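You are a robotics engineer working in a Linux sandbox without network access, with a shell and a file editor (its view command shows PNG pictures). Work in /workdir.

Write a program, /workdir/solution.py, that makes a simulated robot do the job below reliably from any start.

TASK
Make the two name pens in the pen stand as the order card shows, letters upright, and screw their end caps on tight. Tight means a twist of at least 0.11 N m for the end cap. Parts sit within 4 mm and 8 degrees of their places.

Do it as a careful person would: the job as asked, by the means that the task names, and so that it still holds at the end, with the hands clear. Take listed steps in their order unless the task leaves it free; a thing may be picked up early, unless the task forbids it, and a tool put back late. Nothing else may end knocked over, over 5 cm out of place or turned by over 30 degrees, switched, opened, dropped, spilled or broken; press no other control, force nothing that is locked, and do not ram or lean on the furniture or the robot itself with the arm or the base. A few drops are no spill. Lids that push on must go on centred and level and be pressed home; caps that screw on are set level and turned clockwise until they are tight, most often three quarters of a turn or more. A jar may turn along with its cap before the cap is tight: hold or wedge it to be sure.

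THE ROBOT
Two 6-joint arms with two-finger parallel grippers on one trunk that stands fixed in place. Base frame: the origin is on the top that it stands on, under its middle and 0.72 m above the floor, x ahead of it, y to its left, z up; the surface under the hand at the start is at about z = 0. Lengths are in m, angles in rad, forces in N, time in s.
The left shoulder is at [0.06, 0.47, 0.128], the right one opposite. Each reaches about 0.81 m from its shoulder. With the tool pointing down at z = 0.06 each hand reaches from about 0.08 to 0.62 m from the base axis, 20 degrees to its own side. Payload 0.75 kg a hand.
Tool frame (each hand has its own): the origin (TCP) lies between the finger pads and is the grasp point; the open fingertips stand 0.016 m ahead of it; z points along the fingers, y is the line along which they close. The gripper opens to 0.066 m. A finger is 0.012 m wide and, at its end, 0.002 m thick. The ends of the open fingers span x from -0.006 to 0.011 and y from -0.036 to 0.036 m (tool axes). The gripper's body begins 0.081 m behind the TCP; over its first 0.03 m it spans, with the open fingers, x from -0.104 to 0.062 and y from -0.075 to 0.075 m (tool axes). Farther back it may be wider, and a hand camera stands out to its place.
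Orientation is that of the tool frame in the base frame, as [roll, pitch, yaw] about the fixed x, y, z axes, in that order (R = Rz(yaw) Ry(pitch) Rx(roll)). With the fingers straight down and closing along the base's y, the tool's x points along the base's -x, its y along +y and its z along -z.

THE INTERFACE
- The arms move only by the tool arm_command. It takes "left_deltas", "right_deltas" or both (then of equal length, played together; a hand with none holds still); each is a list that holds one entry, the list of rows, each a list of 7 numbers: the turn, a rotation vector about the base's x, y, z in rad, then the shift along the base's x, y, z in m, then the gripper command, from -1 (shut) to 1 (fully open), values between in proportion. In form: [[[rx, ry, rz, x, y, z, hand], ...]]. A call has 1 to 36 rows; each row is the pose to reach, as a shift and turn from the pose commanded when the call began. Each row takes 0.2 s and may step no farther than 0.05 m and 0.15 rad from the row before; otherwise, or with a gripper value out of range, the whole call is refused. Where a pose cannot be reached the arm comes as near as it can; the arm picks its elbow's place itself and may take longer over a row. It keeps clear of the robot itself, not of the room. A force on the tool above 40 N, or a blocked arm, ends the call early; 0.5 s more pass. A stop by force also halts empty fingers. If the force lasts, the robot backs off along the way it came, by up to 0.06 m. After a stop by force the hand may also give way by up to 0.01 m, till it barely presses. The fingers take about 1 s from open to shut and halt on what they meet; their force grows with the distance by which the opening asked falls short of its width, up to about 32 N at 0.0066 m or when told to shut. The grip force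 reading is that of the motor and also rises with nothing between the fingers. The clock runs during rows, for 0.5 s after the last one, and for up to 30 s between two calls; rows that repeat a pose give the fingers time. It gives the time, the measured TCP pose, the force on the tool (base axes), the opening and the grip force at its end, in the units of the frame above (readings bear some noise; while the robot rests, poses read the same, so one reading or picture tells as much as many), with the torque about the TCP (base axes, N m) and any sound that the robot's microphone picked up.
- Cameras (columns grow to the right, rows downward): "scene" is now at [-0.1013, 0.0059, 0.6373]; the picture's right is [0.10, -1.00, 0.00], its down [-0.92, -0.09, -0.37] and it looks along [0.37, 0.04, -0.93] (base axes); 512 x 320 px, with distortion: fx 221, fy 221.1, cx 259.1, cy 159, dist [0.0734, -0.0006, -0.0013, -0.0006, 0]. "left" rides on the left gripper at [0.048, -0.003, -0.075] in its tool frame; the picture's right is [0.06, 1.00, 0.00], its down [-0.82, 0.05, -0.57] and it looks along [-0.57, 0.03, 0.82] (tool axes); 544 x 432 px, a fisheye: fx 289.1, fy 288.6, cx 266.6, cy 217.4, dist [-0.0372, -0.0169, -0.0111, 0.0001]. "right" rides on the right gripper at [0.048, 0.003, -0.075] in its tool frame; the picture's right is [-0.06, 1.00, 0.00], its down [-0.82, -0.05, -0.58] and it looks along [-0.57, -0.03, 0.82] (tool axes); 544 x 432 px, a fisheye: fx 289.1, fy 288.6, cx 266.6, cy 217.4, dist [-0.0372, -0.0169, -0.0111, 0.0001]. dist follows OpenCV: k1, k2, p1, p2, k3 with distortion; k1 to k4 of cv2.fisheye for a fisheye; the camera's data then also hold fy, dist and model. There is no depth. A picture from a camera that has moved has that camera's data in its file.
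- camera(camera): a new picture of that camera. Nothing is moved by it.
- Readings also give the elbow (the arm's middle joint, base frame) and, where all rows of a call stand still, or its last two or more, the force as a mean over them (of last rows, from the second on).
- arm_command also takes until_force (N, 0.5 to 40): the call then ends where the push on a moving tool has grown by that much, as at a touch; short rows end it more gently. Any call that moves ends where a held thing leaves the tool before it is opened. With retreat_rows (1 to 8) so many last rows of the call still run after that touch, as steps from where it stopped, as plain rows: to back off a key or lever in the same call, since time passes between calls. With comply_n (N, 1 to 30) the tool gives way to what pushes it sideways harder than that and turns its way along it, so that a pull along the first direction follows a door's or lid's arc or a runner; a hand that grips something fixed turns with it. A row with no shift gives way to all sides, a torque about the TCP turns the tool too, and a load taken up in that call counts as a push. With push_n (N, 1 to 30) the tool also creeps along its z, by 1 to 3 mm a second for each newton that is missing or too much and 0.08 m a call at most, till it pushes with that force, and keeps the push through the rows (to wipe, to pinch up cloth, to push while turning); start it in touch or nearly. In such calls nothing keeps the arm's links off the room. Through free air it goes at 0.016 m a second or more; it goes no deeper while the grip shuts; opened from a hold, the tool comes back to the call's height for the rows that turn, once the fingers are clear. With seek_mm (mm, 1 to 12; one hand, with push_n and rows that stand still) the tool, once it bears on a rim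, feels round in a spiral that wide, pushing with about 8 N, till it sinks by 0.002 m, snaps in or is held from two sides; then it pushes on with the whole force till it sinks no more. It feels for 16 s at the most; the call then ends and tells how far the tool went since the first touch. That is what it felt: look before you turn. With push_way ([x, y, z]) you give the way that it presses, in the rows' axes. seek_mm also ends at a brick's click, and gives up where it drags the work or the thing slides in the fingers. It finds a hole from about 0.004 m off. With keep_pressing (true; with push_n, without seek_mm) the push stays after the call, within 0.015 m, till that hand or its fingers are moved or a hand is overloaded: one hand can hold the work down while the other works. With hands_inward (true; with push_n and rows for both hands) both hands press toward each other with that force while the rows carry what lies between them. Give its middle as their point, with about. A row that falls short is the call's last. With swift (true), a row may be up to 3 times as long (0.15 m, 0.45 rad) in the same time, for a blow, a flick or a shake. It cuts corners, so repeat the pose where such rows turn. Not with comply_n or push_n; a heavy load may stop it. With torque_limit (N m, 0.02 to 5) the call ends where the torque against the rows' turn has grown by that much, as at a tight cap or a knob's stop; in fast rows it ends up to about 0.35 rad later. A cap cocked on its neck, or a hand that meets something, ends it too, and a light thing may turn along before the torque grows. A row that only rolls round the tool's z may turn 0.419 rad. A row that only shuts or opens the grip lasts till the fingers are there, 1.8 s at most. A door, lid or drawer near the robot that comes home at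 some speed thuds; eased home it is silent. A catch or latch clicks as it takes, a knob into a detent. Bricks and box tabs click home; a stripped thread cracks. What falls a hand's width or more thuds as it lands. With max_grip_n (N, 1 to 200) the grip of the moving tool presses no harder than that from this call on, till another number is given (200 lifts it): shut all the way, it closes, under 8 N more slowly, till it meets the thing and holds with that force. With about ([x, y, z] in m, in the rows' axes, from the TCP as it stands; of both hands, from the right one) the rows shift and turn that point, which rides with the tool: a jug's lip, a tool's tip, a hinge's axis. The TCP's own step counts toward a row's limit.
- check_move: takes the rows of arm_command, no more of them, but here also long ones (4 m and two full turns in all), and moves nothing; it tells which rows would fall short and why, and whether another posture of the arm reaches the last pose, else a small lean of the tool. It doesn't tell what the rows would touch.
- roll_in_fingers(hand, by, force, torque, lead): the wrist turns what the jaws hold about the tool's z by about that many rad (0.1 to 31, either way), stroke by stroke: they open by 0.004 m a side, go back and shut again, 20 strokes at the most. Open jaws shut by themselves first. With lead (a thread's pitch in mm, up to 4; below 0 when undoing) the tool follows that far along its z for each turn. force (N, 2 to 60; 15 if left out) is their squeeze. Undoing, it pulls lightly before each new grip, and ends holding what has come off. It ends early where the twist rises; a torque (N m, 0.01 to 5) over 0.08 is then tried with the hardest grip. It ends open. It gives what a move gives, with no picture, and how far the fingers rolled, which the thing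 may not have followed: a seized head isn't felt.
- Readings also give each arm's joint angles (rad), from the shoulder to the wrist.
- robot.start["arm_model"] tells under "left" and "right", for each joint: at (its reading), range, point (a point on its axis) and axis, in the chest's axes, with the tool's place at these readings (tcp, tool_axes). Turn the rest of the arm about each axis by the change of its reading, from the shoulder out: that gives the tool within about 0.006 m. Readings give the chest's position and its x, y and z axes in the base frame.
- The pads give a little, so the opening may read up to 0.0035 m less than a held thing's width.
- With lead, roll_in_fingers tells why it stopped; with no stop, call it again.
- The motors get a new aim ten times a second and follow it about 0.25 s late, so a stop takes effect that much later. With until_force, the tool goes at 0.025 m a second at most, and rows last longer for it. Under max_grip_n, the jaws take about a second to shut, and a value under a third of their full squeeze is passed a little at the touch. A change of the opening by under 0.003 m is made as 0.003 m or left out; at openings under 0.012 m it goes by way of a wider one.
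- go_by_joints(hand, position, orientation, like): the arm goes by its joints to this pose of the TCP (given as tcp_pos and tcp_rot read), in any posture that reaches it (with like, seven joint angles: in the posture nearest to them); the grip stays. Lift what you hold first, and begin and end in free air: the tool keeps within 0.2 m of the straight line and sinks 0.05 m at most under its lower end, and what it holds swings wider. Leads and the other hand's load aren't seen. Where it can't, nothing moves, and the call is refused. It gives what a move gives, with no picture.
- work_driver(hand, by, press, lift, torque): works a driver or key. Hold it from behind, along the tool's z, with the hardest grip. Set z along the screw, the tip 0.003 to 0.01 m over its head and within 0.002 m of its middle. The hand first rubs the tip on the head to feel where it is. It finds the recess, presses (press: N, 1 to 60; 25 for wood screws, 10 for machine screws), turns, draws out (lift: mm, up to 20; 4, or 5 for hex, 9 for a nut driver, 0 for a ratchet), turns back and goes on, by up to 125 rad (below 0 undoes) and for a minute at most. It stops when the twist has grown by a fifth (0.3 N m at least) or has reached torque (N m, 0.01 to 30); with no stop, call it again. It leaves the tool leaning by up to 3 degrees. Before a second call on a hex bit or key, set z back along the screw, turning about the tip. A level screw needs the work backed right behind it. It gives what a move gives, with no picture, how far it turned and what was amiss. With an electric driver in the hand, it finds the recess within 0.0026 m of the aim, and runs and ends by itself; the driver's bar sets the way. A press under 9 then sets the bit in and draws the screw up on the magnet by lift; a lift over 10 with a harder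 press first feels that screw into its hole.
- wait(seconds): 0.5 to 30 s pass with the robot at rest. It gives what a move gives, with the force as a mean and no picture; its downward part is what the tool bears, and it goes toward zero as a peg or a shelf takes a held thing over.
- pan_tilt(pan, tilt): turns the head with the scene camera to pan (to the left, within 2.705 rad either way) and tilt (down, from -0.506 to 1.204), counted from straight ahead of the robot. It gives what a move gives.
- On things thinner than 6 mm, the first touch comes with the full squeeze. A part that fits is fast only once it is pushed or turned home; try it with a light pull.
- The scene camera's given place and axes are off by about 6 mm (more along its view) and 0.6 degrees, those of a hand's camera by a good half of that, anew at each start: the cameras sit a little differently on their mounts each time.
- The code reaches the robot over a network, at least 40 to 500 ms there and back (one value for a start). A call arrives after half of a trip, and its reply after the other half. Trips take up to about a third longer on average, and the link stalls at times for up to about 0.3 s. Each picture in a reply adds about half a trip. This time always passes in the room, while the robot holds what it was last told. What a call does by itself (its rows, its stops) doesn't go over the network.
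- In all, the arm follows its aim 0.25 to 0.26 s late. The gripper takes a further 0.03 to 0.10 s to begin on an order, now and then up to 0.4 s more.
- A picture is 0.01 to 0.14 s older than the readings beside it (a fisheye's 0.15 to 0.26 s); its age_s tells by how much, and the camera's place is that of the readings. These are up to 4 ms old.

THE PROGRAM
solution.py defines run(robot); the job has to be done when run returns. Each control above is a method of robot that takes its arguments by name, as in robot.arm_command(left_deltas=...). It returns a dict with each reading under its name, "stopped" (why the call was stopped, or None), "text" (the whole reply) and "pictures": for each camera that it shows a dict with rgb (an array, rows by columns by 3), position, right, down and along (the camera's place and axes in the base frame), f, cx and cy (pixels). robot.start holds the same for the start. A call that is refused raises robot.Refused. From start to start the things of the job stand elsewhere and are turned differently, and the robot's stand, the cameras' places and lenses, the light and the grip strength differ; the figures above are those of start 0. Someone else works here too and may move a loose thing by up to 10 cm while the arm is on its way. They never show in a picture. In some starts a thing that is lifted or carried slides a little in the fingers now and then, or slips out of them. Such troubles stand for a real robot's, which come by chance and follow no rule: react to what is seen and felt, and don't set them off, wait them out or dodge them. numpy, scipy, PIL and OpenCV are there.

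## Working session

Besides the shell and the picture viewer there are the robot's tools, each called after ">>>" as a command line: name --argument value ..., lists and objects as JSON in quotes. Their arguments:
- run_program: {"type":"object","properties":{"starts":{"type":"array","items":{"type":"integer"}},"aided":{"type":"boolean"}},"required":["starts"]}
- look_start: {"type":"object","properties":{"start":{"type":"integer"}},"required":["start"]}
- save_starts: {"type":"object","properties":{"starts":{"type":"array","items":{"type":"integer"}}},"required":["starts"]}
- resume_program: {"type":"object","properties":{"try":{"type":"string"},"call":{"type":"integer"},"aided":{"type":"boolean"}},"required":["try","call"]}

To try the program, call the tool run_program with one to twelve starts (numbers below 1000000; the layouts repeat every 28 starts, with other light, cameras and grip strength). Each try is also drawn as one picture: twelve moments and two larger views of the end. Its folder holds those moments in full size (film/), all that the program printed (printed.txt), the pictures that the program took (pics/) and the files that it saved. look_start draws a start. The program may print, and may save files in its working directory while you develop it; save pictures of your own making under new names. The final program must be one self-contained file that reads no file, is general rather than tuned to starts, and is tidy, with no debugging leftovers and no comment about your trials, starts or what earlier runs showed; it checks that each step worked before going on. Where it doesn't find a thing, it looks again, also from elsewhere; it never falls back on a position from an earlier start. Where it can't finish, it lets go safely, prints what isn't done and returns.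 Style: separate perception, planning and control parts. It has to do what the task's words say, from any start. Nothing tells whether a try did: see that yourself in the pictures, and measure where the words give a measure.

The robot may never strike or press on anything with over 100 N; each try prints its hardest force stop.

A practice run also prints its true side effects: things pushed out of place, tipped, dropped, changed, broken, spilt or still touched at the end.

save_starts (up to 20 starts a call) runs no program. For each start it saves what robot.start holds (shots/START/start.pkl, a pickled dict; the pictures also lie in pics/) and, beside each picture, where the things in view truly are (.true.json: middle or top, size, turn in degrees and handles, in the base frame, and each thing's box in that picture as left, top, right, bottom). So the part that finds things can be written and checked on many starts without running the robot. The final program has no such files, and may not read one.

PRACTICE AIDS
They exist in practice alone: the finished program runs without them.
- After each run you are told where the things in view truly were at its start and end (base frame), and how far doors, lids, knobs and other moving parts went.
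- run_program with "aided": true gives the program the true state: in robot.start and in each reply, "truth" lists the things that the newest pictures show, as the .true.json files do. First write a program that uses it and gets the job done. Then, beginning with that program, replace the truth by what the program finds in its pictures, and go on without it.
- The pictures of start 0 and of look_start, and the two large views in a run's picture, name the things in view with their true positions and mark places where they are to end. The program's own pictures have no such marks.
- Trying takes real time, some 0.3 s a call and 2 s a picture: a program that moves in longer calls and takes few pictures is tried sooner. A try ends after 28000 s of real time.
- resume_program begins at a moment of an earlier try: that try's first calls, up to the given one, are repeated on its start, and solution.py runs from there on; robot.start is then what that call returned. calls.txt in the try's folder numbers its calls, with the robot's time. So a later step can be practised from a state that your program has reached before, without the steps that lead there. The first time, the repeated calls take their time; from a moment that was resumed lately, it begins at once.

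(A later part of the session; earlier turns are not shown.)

```bash
cd /workdir && cat src/50_space.py src/55_moves.py src/60_arm.py src/70_job.py
```

```text
# ============================================================================
# Planning
# ============================================================================

# Balls (x, y, z, radius in mm, tool frame) that cover a finger and the hand's body.
FINGER_BALLS = 1e-3 * np.array([
    [1, 1.5, 13.5, 2.5], [4, 1.5, 13.5, 2.5], [7, 1.5, 13.5, 2.5], [-1, 3, 6, 4.5], [8, 3, 6, 4.5],
    [-2, 5, -4, 7], [9, 5, -4, 7], [-6, 9, -19, 10], [11, 9, -19, 10],
    [-10, 14, -40, 15], [14, 14, -40, 15], [-10, 14, -62, 18], [14, 14, -62, 18]])
BODY_BALLS = 1e-3 * np.array(
    [[x, y, -92, 21] for x in (-14, 12) for y in (-62, -31, 0, 31, 62)]
    + [[51, 0, -84, 16], [42, 0, -112, 24], [-82, -10, -108, 28], [-82, 10, -108, 28], [-48, 0, -122, 26],
       [0, 0, -130, 42], [0, 0, -165, 38], [0, 0, -200, 38]])
NO_BALLS = np.zeros((0, 4))


def hand_balls(opening):
    finger = FINGER_BALLS + [0, opening / 2, 0, 0]
    return np.vstack([finger, finger * [1, -1, 1, 1], BODY_BALLS])


def arm_balls(kin, q, hand):
    """Centres and radii of balls that cover the hand and the forearm."""
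    elbow, wrist, tcp, frame = kin.links(q)
    fore = elbow[..., None, :] + np.linspace(0, 1, 7)[:-1, None] * (wrist - elbow)[..., None, :]
    centres = np.concatenate([tcp[..., None, :] + hand[:, :3] @ transpose(frame), fore], -2)
    return centres, np.concatenate([hand[:, 3], [0.055, 0.05, 0.04, 0.04, 0.04, 0.04]])


def whole_arm_balls(kin, q, hand):
    """An arm as an obstacle for the other."""
    return np.vstack([np.column_stack(arm_balls(kin, q, hand)), balls_along(kin.shoulder, kin.links(q)[0], 0.055)])


def park_posture(kin):
    yaw = -0.1 * np.sign(kin.shoulder[1])
    return kin.read_joints(kin.shoulder + 0.21 * level(yaw) + 0.08 * UP, tool_frame(yaw, 0.0))


def balls_along(a, b, radius):
    count = int(np.linalg.norm(np.subtract(b, a)) / max(radius, 0.004)) + 2
    return np.column_stack([np.linspace(a, b, count), np.full(count, radius)])


@dataclass
class Space:
    """What an arm must keep clear of, besides the table."""
    balls: np.ndarray      # x, y, z, radius
    columns: np.ndarray    # x, y, radius, top
    boxes: list            # centre, axes, half sizes

    def gaps(self, centres, radii, floor=0.0):
        """The least gap for each set of balls; floor is the height at which each meets the table."""
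        flat = centres.reshape(-1, 3)
        outside = np.stack([cdist(flat[:, :2], self.columns[:, :2]) - self.columns[:, 2], flat[:, 2:] - self.columns[:, 3]])
        gap = (np.hypot(*np.maximum(outside, 0)) + np.minimum(outside.max(0), 0)).min(1)
        for centre, axes, half in self.boxes:
            outside = np.abs((flat - centre) @ axes) - half
            gap = np.minimum(gap, np.linalg.norm(np.maximum(outside, 0), axis=1) + np.minimum(outside.max(1), 0))
        near = self.balls[((self.balls[:, :3] > flat.min(0) - 0.15) & (self.balls[:, :3] < flat.max(0) + 0.15)).all(1)]
        if len(near):
            gap = np.minimum(gap, (cdist(flat, near[:, :3]) - near[:, 3]).min(1))
        return (np.minimum(gap.reshape(centres.shape[:-1]), centres[..., 2] - floor) - radii).min(-1)

    def clearance(self, kin, q, hand, on_table=False):
        """The least gap of an arm in each posture; on_table lets the fingertips come down to the table."""
        centres, radii = arm_balls(kin, q, hand)
        floor = np.where(on_table & (radii < 0.012), -0.03, 0.0)
        elbow = centres[..., len(hand), :]
        upper_arm = segment_gaps(kin.shoulder, elbow, centres[..., :len(hand), :])[0] - hand[:, 3] - 0.04
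        return np.minimum(self.gaps(centres, radii, floor), upper_arm.min(-1))


JOINT_LEVERS = np.array([0.5, 0.5, 0.4, 0.15, 0.2, 0.1])


def joint_line(a, b, step=0.015):
    return np.linspace(a, b, int(np.abs(b - a) @ JOINT_LEVERS / step) + 2)


def find_route(kin, hand, space, start, goal, rng, margin=0.03):
    """A short chain of postures whose straight joint lines are free, or None.

    The margin is asked for in full only away from the two ends.
    """
    ends = np.array([start, goal])
    end_places, end_gaps = kin.pose(ends)[0], space.clearance(kin, ends, hand)

    def free(q):
        away = np.maximum(cdist(kin.pose(q)[0], end_places) - 0.01, 0)
        return space.clearance(kin, q, hand) >= np.minimum(margin, (end_gaps - 0.003 + 0.15 * away).min(1))

    nodes, known = ends, {}
    for spread in (0.0, 0.05, 0.1, 0.2, 0.3, 0.4):
        if spread:
            shares = rng.choice([0, 0.25, 0.5, 0.75, 1], (120, 1))
            extra = start + shares * (goal - start) + rng.normal(0, spread, (120, 6)) / (JOINT_LEVERS + 0.2)
            extra = np.clip(extra, kin.low, kin.high)
            nodes = np.vstack([nodes, extra[free(extra)][:25]])
        cost = cdist(nodes * JOINT_LEVERS, nodes * JOINT_LEVERS) + 0.03
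        for _ in range(60):
            for (i, j), is_free in known.items():
                if not is_free:
                    cost[i, j] = cost[j, i] = 0
            before = dijkstra(cost, indices=0, return_predecessors=True)[1]
            if before[1] < 0:
                break
            chain = [1]
            while chain[0]:
                chain.insert(0, before[chain[0]])
            for edge in zip(chain, chain[1:]):
                if edge not in known:
                    known[edge] = free(joint_line(*nodes[list(edge)])).all()
                if not known[edge]:
                    break
            else:
                return nodes[chain]
    return None


def sight_postures(arm, target, rng, azimuth, elevation, distance, off_axis=0.55, count=6000):
    """Random postures whose camera sees the target from within these ranges."""
    azimuths, elevations, distances = (rng.uniform(*span, count) for span in (azimuth, elevation, distance))
    outward = level(azimuths) * np.cos(elevations)[:, None] + UP * np.sin(elevations)[:, None]
    facing = axis_turn(2, azimuths) @ axis_turn(1, -np.pi / 2 - elevations) @ axis_turn(2, rng.uniform(-np.pi, np.pi, count))
    aside = np.column_stack([rng.uniform(-off_axis, off_axis, (count, 2)), np.zeros(count)])
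    tools = facing @ rotation(aside) @ arm.mount[1].T
    q = arm.kin.joints(target + outward * distances[:, None] - tools @ arm.mount[0], tools)
    return q[arm.kin.room(q) > 0.05]


def segment_gaps(start, end, points):
    """How far sets of points are from line segments, and how far along these."""
    line, offset = end - start, points - np.asarray(start)[..., None, :]
    share = np.clip(np.einsum("...bi,...i->...b", offset, line) / (line * line).sum(-1)[..., None], 0, 1)
    return np.linalg.norm(offset - share[..., None] * line[..., None, :], axis=-1), share


def sight_gaps(cameras, target, centres, radii):
    """How far, seen at the target, the lines of sight pass by sets of balls."""
    gaps, share = segment_gaps(cameras, target, centres)
    return ((gaps - radii) / np.maximum(share, 0.3)).min(-1)


def in_sight(arm, q, points):
    """For each posture and point: whether the camera frames it, clear of the open fingers."""
    (camera, axes), (tcp, tool) = arm.camera_pose(q), arm.kin.pose(q)
    framed = arm.lens.holds(arm.lens.pixels((points - camera[:, None]) @ axes), 20)
    fingers = hand_balls(arm.opening)[:2 * len(FINGER_BALLS)]
    return framed & (sight_gaps(arm.mount[0], (points - tcp[:, None]) @ tool, fingers[:, :3], fingers[:, 3]) > 0.01)


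def survey_postures(arm, space, marks, cells, rng, count):
    """Postures that between them show these cells of the table and tell most about the arm's errors."""
    q = np.vstack([sight_postures(arm, target, rng, (-np.pi, np.pi), (0.7, 1.4), (0.16, 0.32), count=60)
                   for target in np.vstack([marks, cells[::3]])])
    q = q[arm.kin.pose(q)[1][:, 2, 2] < -0.45]
    q = rng.permutation(q[space.clearance(arm.kin, q, hand_balls(arm.FULL_OPENING)) > 0.06])[:400]
    cameras = arm.camera_pose(q)[0]
    covers = in_sight(arm, q, cells) & (cdist(cameras, cells) < 0.36)
    sharpness = in_sight(arm, q, marks) / (0.0003 + 0.002 * cdist(cameras, marks) ** 0.5 * (1 + cdist(cameras, marks) ** 2 / 0.2))

    def lines(errors):
        arm.kin.set_errors(errors)
        position, frame = arm.camera_pose(q)
        return unit((marks - position[:, None]) @ frame) * sharpness[..., None]

    errors = arm.kin.errors
    slopes = np.stack([lines(errors + 0.01 * step) for step in np.diag(Kinematics.ERROR_SPREAD)], -1)
    slopes = (slopes - lines(errors)[..., None]).reshape(len(q), -1, len(errors)) / 0.01
    gains = transpose(slopes) @ slopes
    known, worth, chosen = np.eye(len(errors)), np.full(len(cells), 25 / len(cells)), []
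    for _ in range(count):
        chosen.append(np.argmax(np.linalg.slogdet(known + gains)[1] + covers @ worth))
        known, worth = known + gains[chosen[-1]], worth * np.where(covers[chosen[-1]], 0.5, 1)
    tour, left = [arm.q], list(q[np.unique(chosen)])
    while left:
        tour.append(left.pop(int(np.argmin(np.abs(np.array(left) - tour[-1]).max(1)))))
    return tour[1:]


# ---- Choosing the arm and the grip for a part

YAWS = np.radians(np.arange(0, 360, 15))
TILTS = np.round(np.arange(-0.7, 0.71, 0.1), 1)
HOVER = 0.04                 # how far above a part the hand stops to look
SIDE_STEP = 0.025            # how far to each side of the rod it goes to look at that
PEN_GRIP = 0.014             # from the middle of the barrel up to where it is held
SEATED = 0.047               # height of the middle of the barrel in the stand
STEADY_POINT = np.array([0.004, 0, 0.009])    # where the barrel lies in the hand that steadies it
STROKE = 1.8                 # the wrist screws a cap from minus to plus this angle


def open_width(kind):
    return kind.width + 0.02


@dataclass
class Hold:
    """A part's pose in the tool's frame."""
    kind: Kind
    point: np.ndarray
    turn: np.ndarray

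    def balls(self):
        return Part(self.kind, self.point, self.turn).balls()

    def tool_pose(self, position, frame):
        """The pose of the tool that gives the part this one."""
        tool = frame @ self.turn.T
        return position - tool @ self.point, tool

    def tilt(self):
        """Of the tool, when the part is upright."""
        return np.arctan2(-self.turn[0, 2], -self.turn[2, 2])


def hold_for(part, tool):
    """How a part on the table comes to lie in the fingers, whose tips just clear the table."""
    down, turn = -tool[2], tool.T @ part.frame
    x, clear = (0.002, 0.0025) if part.kind is CAP else (0.004, 0.0015 if part.kind is CUBE else 0.0005)
    z = 0.016 - (part.position[2] - clear - max((np.array([-0.001, 0.009]) - x) * down[0])) / down[2]
    return Hold(part.kind, np.array([x, 0, max(z, 0.008)]) - turn[:, 2] * PEN_GRIP * (part.kind in PENS), turn)


def grips(part):
    """Sets of tool frames; those of a set hold the part alike, but for a turn about its own axis."""
    axis = part.frame[:, 2]
    if abs(axis[2]) < 0.8:
        return [tool_frame(heading(way * axis)[None], tilt) for way in (1, -1) for tilt in TILTS]
    yaws = heading(part.frame[:, 0]) + (YAWS[::6] if part.kind is CUBE else YAWS)
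    return [tool_frame(yaws, tilt) for tilt in TILTS]


def effort(arm, space, hand, positions, frames, shifts, on_table=False):
    """How cramped each tool pose is, with these shifts from it; infinite where it cannot be taken."""
    q = arm.kin.joints(positions[:, None] + shifts, frames[:, None])
    room, costs = arm.kin.room(q).min(1), np.full(len(q), np.inf)
    if (room > 0).any():
        q, gaps = q[room > 0], space.clearance(arm.kin, q[room > 0], hand, on_table).min(1)
        cost = 0.01 / gaps.clip(1e-6, 0.04) + 0.05 / (room[room > 0] + 0.02) + 0.1 * np.abs(q[:, 0, 3]) + 0.1 / np.sin(q[:, 0, 4])
        costs[room > 0] = np.where(gaps > 0.0015, cost, np.inf)
    return costs


def least(costs, choices):
    best = np.argmin(costs)
    return costs[best], choices[best]


@dataclass
class Plan:
    """A grip on a part, and the place on the table to set it down on first, if it needs one."""
    cost: float
    arm: object
    tool: np.ndarray
    stopover: Part = None


class Planner:
    """Rates the ways to bring a part to its pen, with the other arm parked."""

    def __init__(self, arms, bench, pen, part=None):
        self.arms, self.bench, self.pen, self.part = arms, bench, pen, part
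        self.hole = bench.holes[pen] * [1, 1, 0]

    def other(self, arm):
        return self.arms[arm is self.arms[0]]

    def space(self, arm, without, other_balls=None):
        kin = self.other(arm).kin
        parked = whole_arm_balls(kin, park_posture(kin), hand_balls(0.066))
        return self.bench.space([parked if other_balls is None else other_balls], [self.part, *without])

    def on_table(self, arm, hold, positions, frames):
        """The effort of taking a part from, or setting it in, each of these poses."""
        return effort(arm, self.space(arm, []), hand_balls(open_width(hold.kind)), *hold.tool_pose(positions, frames),
                      np.outer([0, 0.02, HOVER + 0.01], UP), on_table=True)

    def at_pen(self, arm, hold):
        """The least effort at the stand, and the part's frame for it."""
        kind, tilt, frames = hold.kind, hold.tilt(), axis_turn(2, YAWS)
        hand, space = hand_balls(open_width(kind)), self.space(arm, [self.pen])
        if kind is CAP:
            return self.for_screwing(arm, hold)[:2] if abs(tilt) < 0.05 else (np.inf, None)
        if kind in PENS:
            best_tilt, leeway, height = 1.1, 0.25, SEATED + 0.003
            shifts = np.outer([0, 0.03, 0.07], UP)
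        else:
            best_tilt, leeway, height = 0.38, 0.39, ROD_TOP
            frames = frames[::6] @ self.bench.stand_frame() if kind is CUBE else frames
            sides = SIDE_STEP * (frames @ hold.turn[1])[:, None]
            shifts = np.outer([-0.025, 0.035, 0.035], UP) + np.array([0, 1, -1])[:, None] * sides
        if abs(tilt - best_tilt) > leeway:
            return np.inf, None
        costs = effort(arm, space, hand, *hold.tool_pose(self.hole + height * UP, frames), shifts)
        return least(costs + abs(tilt - best_tilt), frames)

    def for_screwing(self, arm, hold):
        """The least effort, the cap's frame at the start of a stroke, and the frame of the steadying hand."""
        hand, helper = hand_balls(open_width(CAP)), self.other(arm)
        middle = arm.kin.joints(self.hole + (ROD_TOP + 0.002) * UP + hold.point[2] * UP, tool_frame(0.0))
        if not np.isfinite(middle).all():
            return np.inf, None, None
        sweep = np.column_stack([np.tile(middle[:5], (9, 1)), np.linspace(-STROKE, STROKE, 9)])
        positions, frames = arm.kin.pose(sweep)
        cost = effort(arm, self.space(arm, [self.pen]), hand, positions, frames, np.outer([0, 0.04], UP)).max()
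        swept = np.vstack([whole_arm_balls(arm.kin, q, hand) for q in sweep])
        tools = np.vstack([tool_frame(YAWS, tilt) for tilt in np.arange(1.0, 1.45, 0.1)])
        places = self.hole + (SEATED + PEN_GRIP) * UP - tools @ STEADY_POINT
        back = -np.array([0, 0.02, 0.045])[:, None] * unit(tools[:, None, :, 2] * [1, 1, 0])
        help_cost, tool = least(effort(helper, self.space(helper, [self.pen], swept), hand, places, tools, back), tools)
        return cost + help_cost, frames[0] @ hold.turn, tool

    def picks(self, part):
        """The best plan for each way of holding the part that an arm can take."""
        for arm in self.arms:
            for tools in grips(part):
                hold = hold_for(part, tools[0])
                cost, tool = least(self.on_table(arm, hold, part.position, tools @ hold.turn), tools)
                if np.isfinite(cost):
                    yield Plan(cost, arm, tool)

    def direct(self, part):
        plans = list(self.picks(part))
        for plan in plans:
            plan.cost += self.at_pen(plan.arm, hold_for(part, plan.tool))[0]
        return min(plans, key=lambda plan: plan.cost, default=Plan(np.inf, None, None))

    def stopovers(self, kind, rng):
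        """Free poses on the table, each with the effort of going on from there to the pen."""
        places = grid(resting_height(kind) * UP, X, Y, np.arange(0.1, 0.45, 0.02), np.arange(-0.3, 0.31, 0.02)).reshape(-1, 3)
        places = rng.permutation(places[self.bench.space(without=[self.part]).gaps(places[:, None], 0.0, -1.0) > 0.035])[:150]
        frames = axis_turn(2, rng.uniform(-np.pi, np.pi, len(places)))
        model = Part(kind, resting_height(kind) * UP, pen_frame(0.0) if kind in PENS else np.eye(3))
        costs = np.full(len(places), np.inf)
        for arm, tools in itertools.product(self.arms, grips(model)):
            hold = hold_for(model, tools[0])
            onward = self.at_pen(arm, hold)[0]
            if np.isfinite(onward):
                costs = np.minimum(costs, onward + self.on_table(arm, hold, places, frames @ model.frame))
        stops = [Part(kind, place, frame @ model.frame) for place, frame in zip(places, frames)]
        space = self.bench.space(without=[self.part])
        return [(cost, stop) for cost, stop in zip(costs, stops)
                if np.isfinite(cost) and space.gaps(stop.balls()[:, :3], stop.balls()[:, 3], -1.0) > 0.015]

    def by_stopover(self, part, rng):
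        """A grip from which the part can be set down within easy reach, upright or at least more so."""
        stops = sorted(self.stopovers(part.kind, rng), key=lambda entry: entry[0])[:25]
        best = Plan(np.inf, None, None)
        for plan in self.picks(part) if stops else []:
            hold = hold_for(part, plan.tool)
            tilt = np.arctan2(-plan.tool[2, 0], -plan.tool[2, 2]) if part.kind in PENS else np.clip(hold.tilt(), -0.7, 0.7)
            lean = 0.0 if part.kind in PENS else abs(hold.tilt() - tilt)
            yaws = [heading(stop.frame[:, 2]) + heading(plan.tool[:, 1]) - heading(part.frame[:, 2]) - np.pi / 2 + np.zeros(1)
                    if part.kind in PENS else heading(stop.frame[:, 0]) + YAWS[::6 if part.kind is CUBE else 2] for _, stop in stops]
            frames = tool_frame(np.concatenate(yaws), tilt) @ hold.turn
            places = np.repeat([stop.position for _, stop in stops], len(yaws[0]), 0)
            costs = np.repeat([cost for cost, _ in stops], len(yaws[0])) + self.on_table(plan.arm, hold, places, frames)
            cost, number = least(costs + plan.cost + 5 * lean + 0.5 * abs(tilt - 0.1), range(len(costs)))
            if cost < best.cost:
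                best = Plan(cost, plan.arm, plan.tool, Part(part.kind, places[number], frames[number]))
        return best

    def plan(self, rng):
        plan = self.direct(self.part)
        if plan.cost > 4 + 4 * (self.part.kind is CAP) + 2 * (self.part.kind in PENS):
            detour = self.by_stopover(self.part, rng)
            plan = detour if detour.cost < plan.cost else plan
        return plan


# ============================================================================
# Control
# ============================================================================


class Trouble(Exception):
    """A step did not work."""


class Head:
    """The scene camera."""

    ERROR_SPREAD = np.repeat([0.007, 0.012], 3)

    def __init__(self, robot, start):
        self.robot, self.errors = robot, np.zeros(6)
        self.gain = white_balance(start["pictures"]["scene"])

    def camera_pose(self, given):
        frame = rotation(given[..., 3:])
        return given[..., :3] + frame @ self.errors[:3], frame @ rotation(self.errors[3:])

    def look(self):
        return self.view_of(self.robot.camera(camera="scene")["pictures"]["scene"])

    def view_of(self, picture):
        position, frame = given_place(picture)
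        return View(picture, self.gain, self, np.concatenate([position, rotation_vector(frame)]))


class Arm:
    """One arm with its gripper and camera, commanded through its joints."""

    FULL_OPENING = 0.066

    def __init__(self, robot, side, start):
        self.robot, self.side = robot, side
        self.kin = Kinematics(start["arm_model"][side], np.array(start["chest position"]))
        self.take_readings(start)
        self.command, self.grip = self.q.copy(), 1.0
        self.gain, self.lens = white_balance(start["pictures"][side]), View(start["pictures"][side])
        tcp, tool = self.kin.read_pose(self.q)
        self.mount = (self.lens.position - tcp) @ tool, tool.T @ self.lens.frame
        self.fingertips = None

    # ---- state

    def take_readings(self, reply):
        frame = Rotation.from_euler("xyz", reply[self.side + "_tcp_rot"]).as_matrix()
        self.q = self.kin.read_joints(np.array(reply[self.side + "_tcp_pos"]), frame)
        self.opening = reply[self.side + "_grip_width"]
        self.force = np.array(reply[self.side + "_contact_force"])
        self.reply = reply
        return reply

    def pose(self):
        return self.kin.pose(self.q)

    def point(self, local):
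        position, frame = self.pose()
        return position + frame @ local

    def camera_in_hand(self):
        return self.mount[0] + self.kin.errors[:3], self.mount[1] @ rotation(self.kin.errors[3:6])

    def camera_pose(self, q):
        (position, frame), (shift, turn) = self.kin.pose(q), self.camera_in_hand()
        return position + frame @ shift, frame @ turn

    def look(self):
        reply = self.robot.camera(camera=self.side)
        return self.view_of(reply["pictures"][self.side])

    def view_of(self, picture):
        position, frame = given_place(picture)
        tool = frame @ self.mount[1].T
        return View(picture, self.gain, self, self.kin.read_joints(position - tool @ self.mount[0], tool))

    def whole_balls(self, q=None, load=NO_BALLS):
        """This arm as an obstacle for the other."""
        q = self.q if q is None else q
        centres, radii = arm_balls(self.kin, q, np.vstack([hand_balls(self.opening), load]))
        return np.vstack([np.column_stack([centres, radii]), balls_along(self.kin.shoulder, self.kin.links(q)[0], 0.055)])

    # ---- motion

    def play(self, postures, **options):
        """Command one posture per row."""
        for first in range(0, len(postures), 36):
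            part = np.array(postures[first:first + 36])
            (origin, frame), (positions, frames) = self.kin.read_pose(self.command), self.kin.read_pose(part)
            rows = np.column_stack([rotation_vector(frames @ frame.T), positions - origin, np.full(len(part), self.grip)])
            reply = self.take_readings(self.robot.arm_command(**{self.side + "_deltas": [rows.tolist()]}, **options))
            self.command = part[-1]
            if reply["stopped"]:
                self.command = self.q.copy()
                break
        return reply

    def follow(self, chain, pace=1.0, rest=0, **options):
        """Run along straight joint lines through these commands, at a share of full speed."""
        dense = np.vstack([joint_line(a, b, 0.002) for a, b in zip([self.command, *chain], chain)])
        positions, frames = self.kin.read_pose(dense)
        steps = np.maximum(np.linalg.norm(np.diff(positions, axis=0), axis=1) / 0.045,
                           np.linalg.norm(rotation_vector(frames[1:] @ transpose(frames[:-1])), axis=1) / 0.135)
        steps = np.maximum(steps, np.abs(np.diff(dense, axis=0)).max(1) / 0.2)
        gone = np.concatenate([[0], np.cumsum(steps / pace + 1e-9)])
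        marks = np.linspace(0, gone[-1], int(gone[-1]) + 2)[1:]
        rows = np.column_stack([np.interp(marks, gone, joint) for joint in dense.T])
        return self.play([*rows] + [rows[-1]] * rest, **options)

    def jump(self, q):
        """Go by the robot's own joint move, which also sets the command anew."""
        position, frame = self.kin.read_pose(q)
        self.take_readings(self.robot.go_by_joints(
            hand=self.side, position=position.tolist(), orientation=Rotation.from_matrix(frame).as_euler("xyz").tolist(),
            like=np.insert(q * self.kin.signs, 2, 0).tolist()))
        self.command = q.copy()

    def asked_opening(self):
        return (self.grip + 1) / 2 * self.FULL_OPENING

    def set_opening(self, opening, **options):
        self.grip = float(np.clip(2 * opening / self.FULL_OPENING - 1, -1, 1))
        return self.play([self.command], **options)


class Workshop:
    """Both arms and the head at the bench: safe travel, looking around, keeping track of the parts."""

    def __init__(self, robot):
        self.robot, self.rng = robot, np.random.default_rng(1)
        self.arms = [Arm(robot, side, robot.start) for side in SIDES]
        self.head = Head(robot, robot.start)
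        self.first_view = self.head.view_of(robot.start["pictures"]["scene"])
        self.bench = Bench(self.arms, self.first_view.position + [-0.06, 0, -0.04])

    def other(self, arm):
        return self.arms[arm is self.arms[0]]

    def space(self, arm, extra_balls=(), without=None):
        return self.bench.space([self.other(arm).whole_balls(), *extra_balls], without)

    def travel(self, arm, q, load=NO_BALLS, margin=0.03, pace=0.85, rest=2):
        hand = np.vstack([hand_balls(max(arm.opening, arm.asked_opening())), load])
        route = find_route(arm.kin, hand, self.space(arm), arm.q, q, self.rng, margin)
        if route is None:
            raise Trouble(f"no free way for the {arm.side} arm")
        arm.follow(route[1:], pace, rest)

    def park(self, arm, **options):
        yaw = -0.15 * np.sign(arm.kin.shoulder[1])
        q = arm.kin.read_joints(arm.kin.shoulder + 0.24 * level(yaw) + 0.08 * UP, tool_frame(yaw, 0.1))
        if np.abs(q - arm.q).max() > 0.1:
            self.travel(arm, q, **options)

    def survey(self):
        """Find the fixed things, calibrate the arms, and map the parts."""
        bench = self.bench
        bench.card = find_card(self.first_view)
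        for arm in self.arms:
            arm.jump(arm.q)
        for arm in self.arms:
            self.park(arm, margin=0.05)
        overviews = [self.first_view, self.head.look()]
        bench.card, bench.holes = find_card(overviews[1]), find_stand(overviews[1])
        marks = [part for part in gather(bench, overviews) if part.kind in MARK_KINDS]
        cells = grid(np.zeros(3), X, Y, np.arange(-0.05, 0.56, 0.05), np.arange(-0.58, 0.6, 0.05)).reshape(-1, 3)
        cells = cells[bench.fixtures().gaps(cells[:, None] + 0.02 * UP, 0.0) > 0.01]
        views = []
        for arm in self.arms:
            own = cells[cells[:, 1] * np.sign(arm.kin.shoulder[1]) > -0.05]
            for q in survey_postures(arm, self.space(arm), np.array([mark.position for mark in marks]), own, self.rng, 12):
                self.travel(arm, q, margin=0.06)
                views.append(arm.look())
            self.park(arm, margin=0.06)
        return overviews, views
```

```bash
cd /workdir && cat dev.py mk.sh off.py t_plan.py t_map.py; cat exp/common.py; ls exp runs | head -100
```

```text
# ---- development helpers
import pickle, os, sys, time
np.set_printoptions(precision=4, suppress=True, linewidth=200)
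def short(r):
    return ' | '.join(l for l in r['text'].split('\n') if not l.startswith(('left_','right_','chest','head','t:')) and 'joints allow' not in l)
CALLS=[]
class Spy:
    def __init__(s,robot): s.r=robot; s.start=robot.start; s.Refused=robot.Refused
    def __getattr__(s,name):
        def f(**k):
            r=getattr(s.r,name)(**k); CALLS.append((name,k,r))
            if r.get('stopped'): print('STOP',short(r))
            return r
        return f
def dump_calls(robot): pickle.dump((robot.start,CALLS),open('calls.pkl','wb'))
def save(name,im): cv2.imwrite(name+'.png',np.ascontiguousarray(im[...,::-1]).clip(0,255).astype(np.uint8))
#!/bin/bash
# usage: mk.sh expfile  -> solution.py (experiment)
cat src/*.py dev.py "$@" > solution.py; python3 -m py_compile solution.py
from lib import *
import json
def truth(s):
    seen={}
    for c in ['scene','left','right']:
        for t in json.load(open(f'/workdir/shots/{s%28}/pics/000_{c}.true.json'))['things']: seen[(t['name'],tuple(t['centre']))]=t
    return list(seen.values())
NAMES={'letter bead':CUBE,'pink round bead':PINK,'yellow round bead':YELLOW,'end cap':CAP,'teal pen':TEAL,'purple pen':PURPLE}
class Dummy:
    def __init__(s,start): s.start=start
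def load(run):
    start,calls=pickle.load(open(f'/workdir/runs/{run}/calls.pkl','rb'))
    w=Workshop(Dummy(start)); views=[]; scenes=[w.first_view]
    for name,k,r in calls:
        if name=='camera':
            c=k['camera']
            if c=='scene': scenes.append(w.head.view_of(r['pictures'][c]))
            else:
                a=w.arms[SIDES.index(c)]; views.append((a,r['pictures'][c]))
        else:
            for a in w.arms: a.take_readings(r)
    return w,scenes,[a.view_of(p) for a,p in views],calls
def sheet(ims,cols,name='a'):
    H=max(i.shape[0] for i in ims);W=max(i.shape[1] for i in ims); rows=(len(ims)+cols-1)//cols
    o=np.zeros((rows*H,cols*W,3),np.float32)
    for k,im in enumerate(ims): o[k//cols*H:k//cols*H+im.shape[0],k%cols*W:k%cols*W+im.shape[1]]=im if im.ndim==3 else im[...,None]
    save('/workdir/v/'+name,o)
def calibrated(run):
    w,scenes,views,calls=load(run); e,h=pickle.load(open(f'/workdir/runs/{run}/cal.pkl','rb'))
    for a,x in zip(w.arms,e): a.kin.set_errors(x)
    w.head.errors=h
    for v in views+scenes: v.update()
    w.bench.card,w.bench.holes=find_card(scenes[1]),find_stand(scenes[1])
    return w,scenes,views,calls
from off import *
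def world(s):
    w=Workshop(Dummy(pickle.load(open(f'shots/{s}/start.pkl','rb')))); b=w.bench; T=truth(s); b.card=find_card(w.first_view); b.holes=find_stand(w.first_view)
    for t in T:
        k=NAMES.get(t['name'])
        if k in PENS: F=pen_frame(np.radians(t['yaw']-90)); b.parts.append(Part(k,np.array(t['centre'][:2]+[.0055])-.05*F[:,2],F))
        elif k: b.parts.append(Part(k,np.array(t['centre'][:2]+[resting_height(k)]),axis_turn(2,np.radians(t['yaw']))))
    return w
if __name__=='__main__':
  for s in range(int(sys.argv[1]),int(sys.argv[2])):
    for order in ((TEAL,PURPLE),(PURPLE,TEAL)):
        w=world(s); b=w.bench; out=[]; t=time.time(); cubes=[p for p in b.parts if p.kind is CUBE]; seq={TEAL:cubes[:6],PURPLE:cubes[6:]}
        for pen in order:
            for item in [pen,*ORDER[pen],CAP]:
                c=[p for p in b.parts if p.kind is item] if not isinstance(item,str) else seq[pen][:1]
                if isinstance(item,str): seq[pen]=seq[pen][1:]
                if not c and item is CAP: c=[Part(CAP,np.array([.33,-.38,.007]))]; b.parts+=c
                if c:
                    part=c[0]; p=Planner(w.arms,b,pen,part).plan(w.rng); b.parts.remove(part)
                    if p.cost>3 or p.stopover or item in PENS: out.append('%s%s%s%.1f'%(item if isinstance(item,str) else item.name[:3],'' if p.arm is None else p.arm.side[0].upper(),'*' if p.stopover else ':',p.cost))
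                if item is pen: b.stacks[pen]=[]
                else: b.stacks[pen].append(item)
        print(s,((b.holes[TEAL]+b.holes[PURPLE])/2)[:2].round(2),' '.join(out),'%.0fs'%(time.time()-t),flush=True)
from off import *
ims=[]
def dots(im,v,P,c,n,res):
    pass
for run in sys.argv[1:]:
    s=int(run.split('start')[1]); w,scenes,views,calls=calibrated(run); t=time.time(); add_parts(w.bench,views[:24]+scenes[1:2]); T=truth(s); print(run,time.time()-t)
    cubes=[x for x in T if x['name']=='letter bead']
    for p in w.bench.parts:
        if p.kind is CUBE:
            i=np.argmin([np.linalg.norm(p.position-x['centre']) for x in cubes]); o=np.argsort(-p.letters)
            print('ELBBEPTOOS'[i]+':'+LETTERS[o[0]],'%.1f %s %.1f'%(p.letters[o[0]],LETTERS[o[1]],p.letters[o[0]]-p.letters[o[1]]),'%d'%wrap(np.degrees(heading(p.frame[:,0]))-cubes[i]['yaw'],90),end=' | ')
        elif p.kind in PENS: print(p.kind.name,np.degrees(heading(p.frame[:,2])).round(),[x['yaw']-90 for x in T if x['name']==p.kind.name],end=' | ')
        else: print(p.kind.name,p.position[:2].round(3),round(p.weight,1),end=' | ')
        if p.kind is CAP:
            for v,pl in sorted(p.sighted,key=lambda e:e[0].pixel_size(e[1]))[:3]:
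                f=locate(v,p,.004); d=unit(p.position-v.position); r=unit(np.cross(d,UP)); dn=np.cross(d,r); u=np.arange(-70,70)*.00022
                im=v.sample(grid(p.position,dn,r,u,u)); P,_=outline(v,f.position+CAP.shape,24)
                for x in P: x=v.position+(x-v.position)*((p.position-v.position)@d)/((x-v.position)@d)-p.position; cv2.circle(im,(int(x@r/.00022+70),int(x@dn/.00022+70)),1,(255,0,0),-1)
                cv2.putText(im,'%.2f'%f.score,(0,12),0,.45,(0,0,255)); ims.append(im)
    print()
sheet(ims,6)
HT=np.array([.2694,.0454,.0428]);HP=np.array([.2691,-.0448,.0429]); rng=np.random.default_rng(0)
ST=(HT+HP)/2
def space_for(a,o,extra=[]):
    c,r=arm_balls(o.kin,o.q,hand_balls(o.opening))
    balls=[np.c_[c,r],balls_along([0,0,0],[-.1,0,.64],.05),*extra]
    return Space(np.vstack(balls),[(ST*[1,1,.5],np.eye(3),np.array([.022,.075,.0215])),(ST*[1,1,0],np.eye(3),np.array([.035,.095,.008])),(np.array([.56,0,.15]),np.eye(3),np.array([.05,.3,.25]))])
def travel(a,o,q,load=np.zeros((0,4)),extra=[],pace=.8):
    hand=np.vstack([hand_balls(a.opening),load]); r=find_route(a.kin,hand,space_for(a,o,extra),a.q,q,rng)
    a.follow(r[1:],pace=pace); return r
def line(a,p,F=None,pace=.25,**o):
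    p0,F0=a.kin.pose(a.command); F=F0 if F is None else F
    s=np.linspace(0,1,6)[1:,None]
    return a.follow(a.kin.joints(p0+s*(p-p0),rotation(s*rotation_vector(F@F0.T))@F0),pace=pace,**o)
def watch(a,o,target,az,el=(.15,.6),dist=(.11,.22),extra=[],block=None):
    q=sight_postures(a,target,rng,az,el,dist,count=20000); hand=hand_balls(a.opening)
    cam=a.camera_pose(q)[0]; c,r=arm_balls(a.kin,q,hand)
    ok=sight_gaps(cam,target,c[:,:26],r[:26])>.025
    q,cam=q[ok],cam[ok]; cl=space_for(a,o,extra).clearance(a.kin,q,hand)
    sc=np.where(cl>.025,np.linalg.norm(cam-target,axis=1)+.03*abs(wrap(heading(cam-target)-np.mean(az))),9); i=sc.argmin()
    print('watch',len(q),(cl>.025).sum(),q[i].round(2),'d %.3f az %.2f'%(np.linalg.norm(cam[i]-target),heading(cam[i]-target)),cam[i]); return q[i]
def side(v,X,w=.02,z=(-.02,.02),res=.0002):
    d=X-v.position; e=unit([d[1],-d[0],0]); us=np.arange(-w,w+res/2,res); zs=np.arange(z[1],z[0],-res)
    return v.sample(X+us[None,:,None]*e+zs[:,None,None]*UP),us,zs,e
def info(a): return '%s F %s w %.4f t %.1f'%(a.pose()[0],a.force,a.opening,a.reply['t'])
X,Y=np.eye(3)[:2]
def sig(x): return 1/(1+np.exp(-np.clip(x,-20,20)))
def lg(c): return np.log(c.clip(0)+8)
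teal=lambda c:sig((lg(c)[...,1]-lg(c)[...,0]-.35)/.08)
dark=lambda c:sig((95-c[...,0])/10)*sig((lg(c)[...,0]-lg(c)[...,1])/.08)
BARREL=turned_shape([(5.9,0),(5.9,26)]); HOLE=turned_shape([(6.9,0)])
def draw(v,X0,fits,w=.016,z=(-.016,.016),res=.0001):
    im,us,zs,e=side(v,X0,w,z,res); im=im.clip(0,255).astype(np.uint8); n=np.cross(e,UP)
    for sh,f in fits:
        P,_=outline(v,f.position+sh@f.frame.T,40); d=P-v.position; P=v.position+d*((X0-v.position)@n/(d@n))[:,None]-X0
        for p in P: cv2.circle(im,(int(round((p@e+w)/res)),int(round((z[1]-p[2])/res))),1,(255,0,0),-1)
    return im
def sideways(v,p): d=p-v.position; return unit([d[1],-d[0],0])
def nudge(a,pt,d,W=(0,0,0,1,1,1.)):
    J=a.kin.jacobian(a.q,pt)[:2]; W=np.array(W); dq=W*(J.T@np.linalg.solve((J*W)@J.T,d[:2])); return dq
def fine(a,pt,goal,tol=.0003,tries=10):
    es=[]
    for i in range(tries):
        e=goal-a.point(pt); es.append((e*1e3).round(1).tolist())
        if np.linalg.norm(e[:2])<tol: break
        a.play([a.command+nudge(a,pt,e)*.9])
    print('fine',es)
def shoulder(a,pt,dz,n=4,**o):
    dq=np.zeros(6); dq[1]=dz/a.kin.jacobian(a.q,pt)[2,1]; return a.play([a.command+dq*(i+1)/n for i in range(n)],**o)
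def sagof(a):
    el,wr,tcp,F=a.kin._chain(a.q); r=lambda p:p@level(a.q[0]); l2=(r(wr)-r(el))*1.3+(r(tcp)-r(wr))*.35; l1=r(el)*2.2+l2
    return np.array([0,.003+.015*l1,.022*l2,-.008*np.sin(a.q[3])*np.sin(a.q[4])*np.sin(a.q[1]+a.q[2]),0,0])
def draw_step(a,pt,d,dz=0):
    """relax all joints; wrist takes d; shoulder takes dz"""
    s=sagof(a); c=a.q-s; J=a.kin.jacobian(a.q,pt); rows=[]
    dq=np.zeros(6); dq[3:5]=np.linalg.solve(J[:2,3:5],d[:2])
    lev=np.linalg.norm(J[:2],axis=0); go=abs(dq)*lev>.00025; dq*=go; dq[5]=-dq[3]*np.cos(a.q[4])*0
    dz=dz-J[2]@dq; k=dz/J[2,1]; kick=np.sign(dq)*.004
    if abs(dz)>.001: dq[1]=k; kick[1]=np.sign(k)*s[1]*.8
    return a.play([c+dq+kick]*2+[c+dq])
CUBE=.0075*np.array(list(itertools.product((-1,1),repeat=3)))
ROD=turned_shape([(.6,0),(1.2,-.6),(1.5,-1.5),(1.5,-25)])
white=lambda c:sig((lg(c)[...,2]-lg(c)[...,0]+.33)/.05)*sig((c[...,1]-70)/10)
def not_hidden(a,m=.0012):
    p,F=a.pose(); hw=a.opening/2
    def f(v,P,N):
        l=((P+N*.0007)[:,None]+np.linspace(.001,.06,40)[:,None]*unit(v.position-P)[:,None]-p)@F; back=.016-l[...,2]; y=abs(l[...,1])-hw
        return ~((back>-m)&(abs(l[...,0]-.003)<.0055+.37*back+m)&(y>.087*back-.0003)&(y<.002+.5*back+m)).any(1)
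    return f
def find_rod(vs,T,r=.005):
    return fit_outline(vs,ROD,T,np.eye(3),shifts(X*r,Y*r,UP*r*.6)+turns(X*.04,Y*.04),None,lambda v,p,n:n[:,2]>-.3)
def lower(a,p,F,pt=np.zeros(3)):
    line(a,p+[0,0,.015],F); e=p+[0,0,.015]-a.pose()[0]; line(a,p+e,F,pace=.15); print('lower',((a.pose()[0]-p)*1e3).round(1),a.force)
exp:
b1.py
b2.py
c1.py
c2.py
c3.py
c4.py
c5.py
c6.py
c7.py
c8.py
c9.py
common.py
f2.py
fric.py
p1.py
p2.py
p3.py
s1.py

runs:
002_start1
004_start0
005_start0
006_start2
007_start2
008_start2
009_start2
010_start2
011_start2
012_start2
013_start2
014_start2
015_start2
016_start2
017_start2
018_start2
019_start2
020_start2
021_start2
022_start2
023_start2
024_start2
025_start2
026_start2
027_start2
028_start2
029_start2
030_start2
031_start2
032_start2
033_start2
034_start2
035_start2
036_start0
036_start3
036_start7
037_start2
038_start12
038_start3
```

```bash
cd /workdir && cat exp/p2.py exp/b2.py exp/c9.py exp/s1.py
```

```text
def run(robot):
    L,R=setup(robot,2,'/workdir/runs/016_start2/cmd.pkl'); bot,ax=pickle.load(open('/workdir/runs/016_start2/pen.pkl','rb'))
    ims=[]; H={}
    def measure(first=False):
        A=[];b=[];row=[];lean=[]
        for a in (L,R):
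            v=a.look(); e=sideways(v,HT)
            if first: H[a]=fit_outline([v],HOLE,HT,np.eye(3),shifts(X*.003,Y*.003),dark)
            h=H[a]
            f=fit_outline([v],BARREL,R.point(bot),np.eye(3),shifts(e*.005,UP*.004)+turns(np.cross(UP,e)*.1)+swelling(.0007),teal,lambda v,p,n:n[:,2]<.5)
            A.append(e[:2]); b.append((h.position-f.position)@e); lean.append(f.position[2]-HT[2])
            row.append(draw(v,HT,[(HOLE,h),(BARREL,f)],z=(-.008,.03),res=.0002))
        d=np.linalg.solve(A,b); print('err',(d*1e3).round(2),np.array(lean).round(4).tolist(),((R.q-R.command)*1e3).round(0),R.force,'%.4f'%(R.point(bot)[2]-HT[2])); ims.append(np.hstack(row)); return d
    d=measure(True); z=lambda:R.point(bot)[2]-HT[2]
    for att in range(4):
        for i in range(14):
            if np.linalg.norm(d)<.0004 and z()<.003: break
            draw_step(R,bot,d,.0015-z()); d=measure()
        print('down'); draw_step(R,bot,np.zeros(2),-.008); d=measure()
        if z()<-.0035: break
    else: return
    for k in range(2): line(R,R.kin.pose(R.command)[0]-[0,0,.009],pace=.1); print(info(R),z())
    R.set_opening(.02); print(info(R)); R.set_opening(.04)
    line(R,R.kin.pose(R.command)[0]-R.pose()[1][:,2]*.05)
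    save('al',np.hstack(ims[-4:]))
    T=HT+[0,0,.15]; pen=[balls_along(HT,T,.01)]
    travel(L,R,watch(L,R,T,(1.8,2.4),extra=pen),extra=pen); travel(R,L,watch(R,L,T,(-2.9,-2.2),extra=pen),extra=pen)
    vs=[L.look(),R.look()]; save('tip',np.hstack([side(v,T,.012,(-.02,.012),.00008)[0] for v in vs]))
    print(info(L)); finish(L,R)
def run(robot):
    L,R=setup(robot,2,'/workdir/runs/022_start2/cmd.pkl'); T,mid,BF=pickle.load(open('/workdir/runs/022_start2/b.pkl','rb'))
    F=tool_frame(-np.pi/2,.6); ims=[]; T=np.array([.267,.049,.192]); mid=mid+F.T@[.0003,-.001,-.002]
    for i,(dx,dy) in enumerate([(0,0),(1,0),(-1,0),(0,1),(0,-1),(1.5,0),(-1.5,0),(0,1.5),(0,-1.5),(2,0),(0,2),(-2,0),(0,-2),(3,0),(0,3)]):
        line(L,T+[0,0,.05]-F@mid,F,pace=.3)
        vs=[L.look(),R.look()]; rod=find_rod(vs,T,.006); T=rod.position; goal=T+[dx*.001,dy*.001,.0075+.003]
        line(L,goal+[0,0,.008]-F@mid,F)
        for k in range(8):
            e=goal-L.point(mid)
            if np.linalg.norm(e[:2])<.0004 and abs(e[2])<.0015: break
            draw_step(L,mid,e,e[2])
        p0=L.point(mid); im0=side(R.look(),T,.012,(-.008,.018),.00015)[0]
        draw_step(L,mid,np.zeros(2),-.009); p1=L.point(mid)
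        print(i,k,'tip',((T-HT)*1e3).round(1),'before',((p0-T)*1e3).round(1),'after',((p1-T)*1e3).round(1),L.force)
        ims.append(np.vstack([im0]+[side(a.look(),T,.012,(-.008,.018),.00015)[0] for a in (R,L)]))
    save('m',np.hstack(ims)); finish(L,R)
def twist(a,by,step=.4,**o):
    n=int(np.ceil(abs(by)/step)); return a.play([a.command+np.eye(6)[5]*by*(i+1)/n for i in range(n)],**o)
def capt(r): return [t for t in r.get('truth',[]) if 'cap' in t['name'] and t['centre'][2]>.1][0]
DL=tool_frame(-1.2,0,-2.2)@[-.0001,-.0036,0]
def tr(a):
    r=a.reply; c=capt(r); p=[t for t in r.get('truth',[]) if 'teal' in t['name']][0]; P,F=a.pose()
    return 'tw %.2f d %.3f T %.2f w %.1f cap %s in hand %s yaw %d tilt %d pen %d'%(a.q[5],a.command[5]-a.q[5],r[a.side+'_torque'][2],a.opening*1e3,(np.array(c['centre'])*1e3).astype(int),(F.T@(c['centre']-P-DL)*1e3).round(1),c['yaw'],c['tilt'],p['yaw'])
def run(robot):
    L,R=setup(robot,2,'/workdir/runs/030_start2/cmd.pkl'); L.jump(L.q); print(DL)
    robot.pan_tilt(pan=0,tilt=.45); r=robot.camera(camera='scene'); C=np.array(capt(r)['centre'])-DL; pen=[balls_along(HT,C+[0,0,.005],.01)]
    F=tool_frame(-1.2,0,-2.2); mid=np.array([.0015,0,.011]); L.grip=0; travel(L,R,L.kin.joints(C+[0,0,.04]-F@mid,F),extra=pen); lower(L,C-F@mid,F)
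    for s in range(4):
        for k in range(6):
            e=np.array(capt(L.reply)['centre'])-DL-L.point(mid)
            if np.linalg.norm(e[:2])<.0008 and abs(e[2])<.0015: break
            draw_step(L,mid,e,e[2])
        print('open',tr(L)); L.set_opening(0); print('grip',tr(L))
        for k in range(6):
            r=twist(L,.6); print(tr(L))
            if r['stopped']: return finish(L,R)
        L.set_opening(.034); twist(L,-3.6)
    finish(L,R)
def run(robot):
    robot=Spy(robot); t=time.time()
    try:
        w=Workshop(robot); w.survey(); print(len(CALLS),time.time()-t)
    finally: dump_calls(robot)
```

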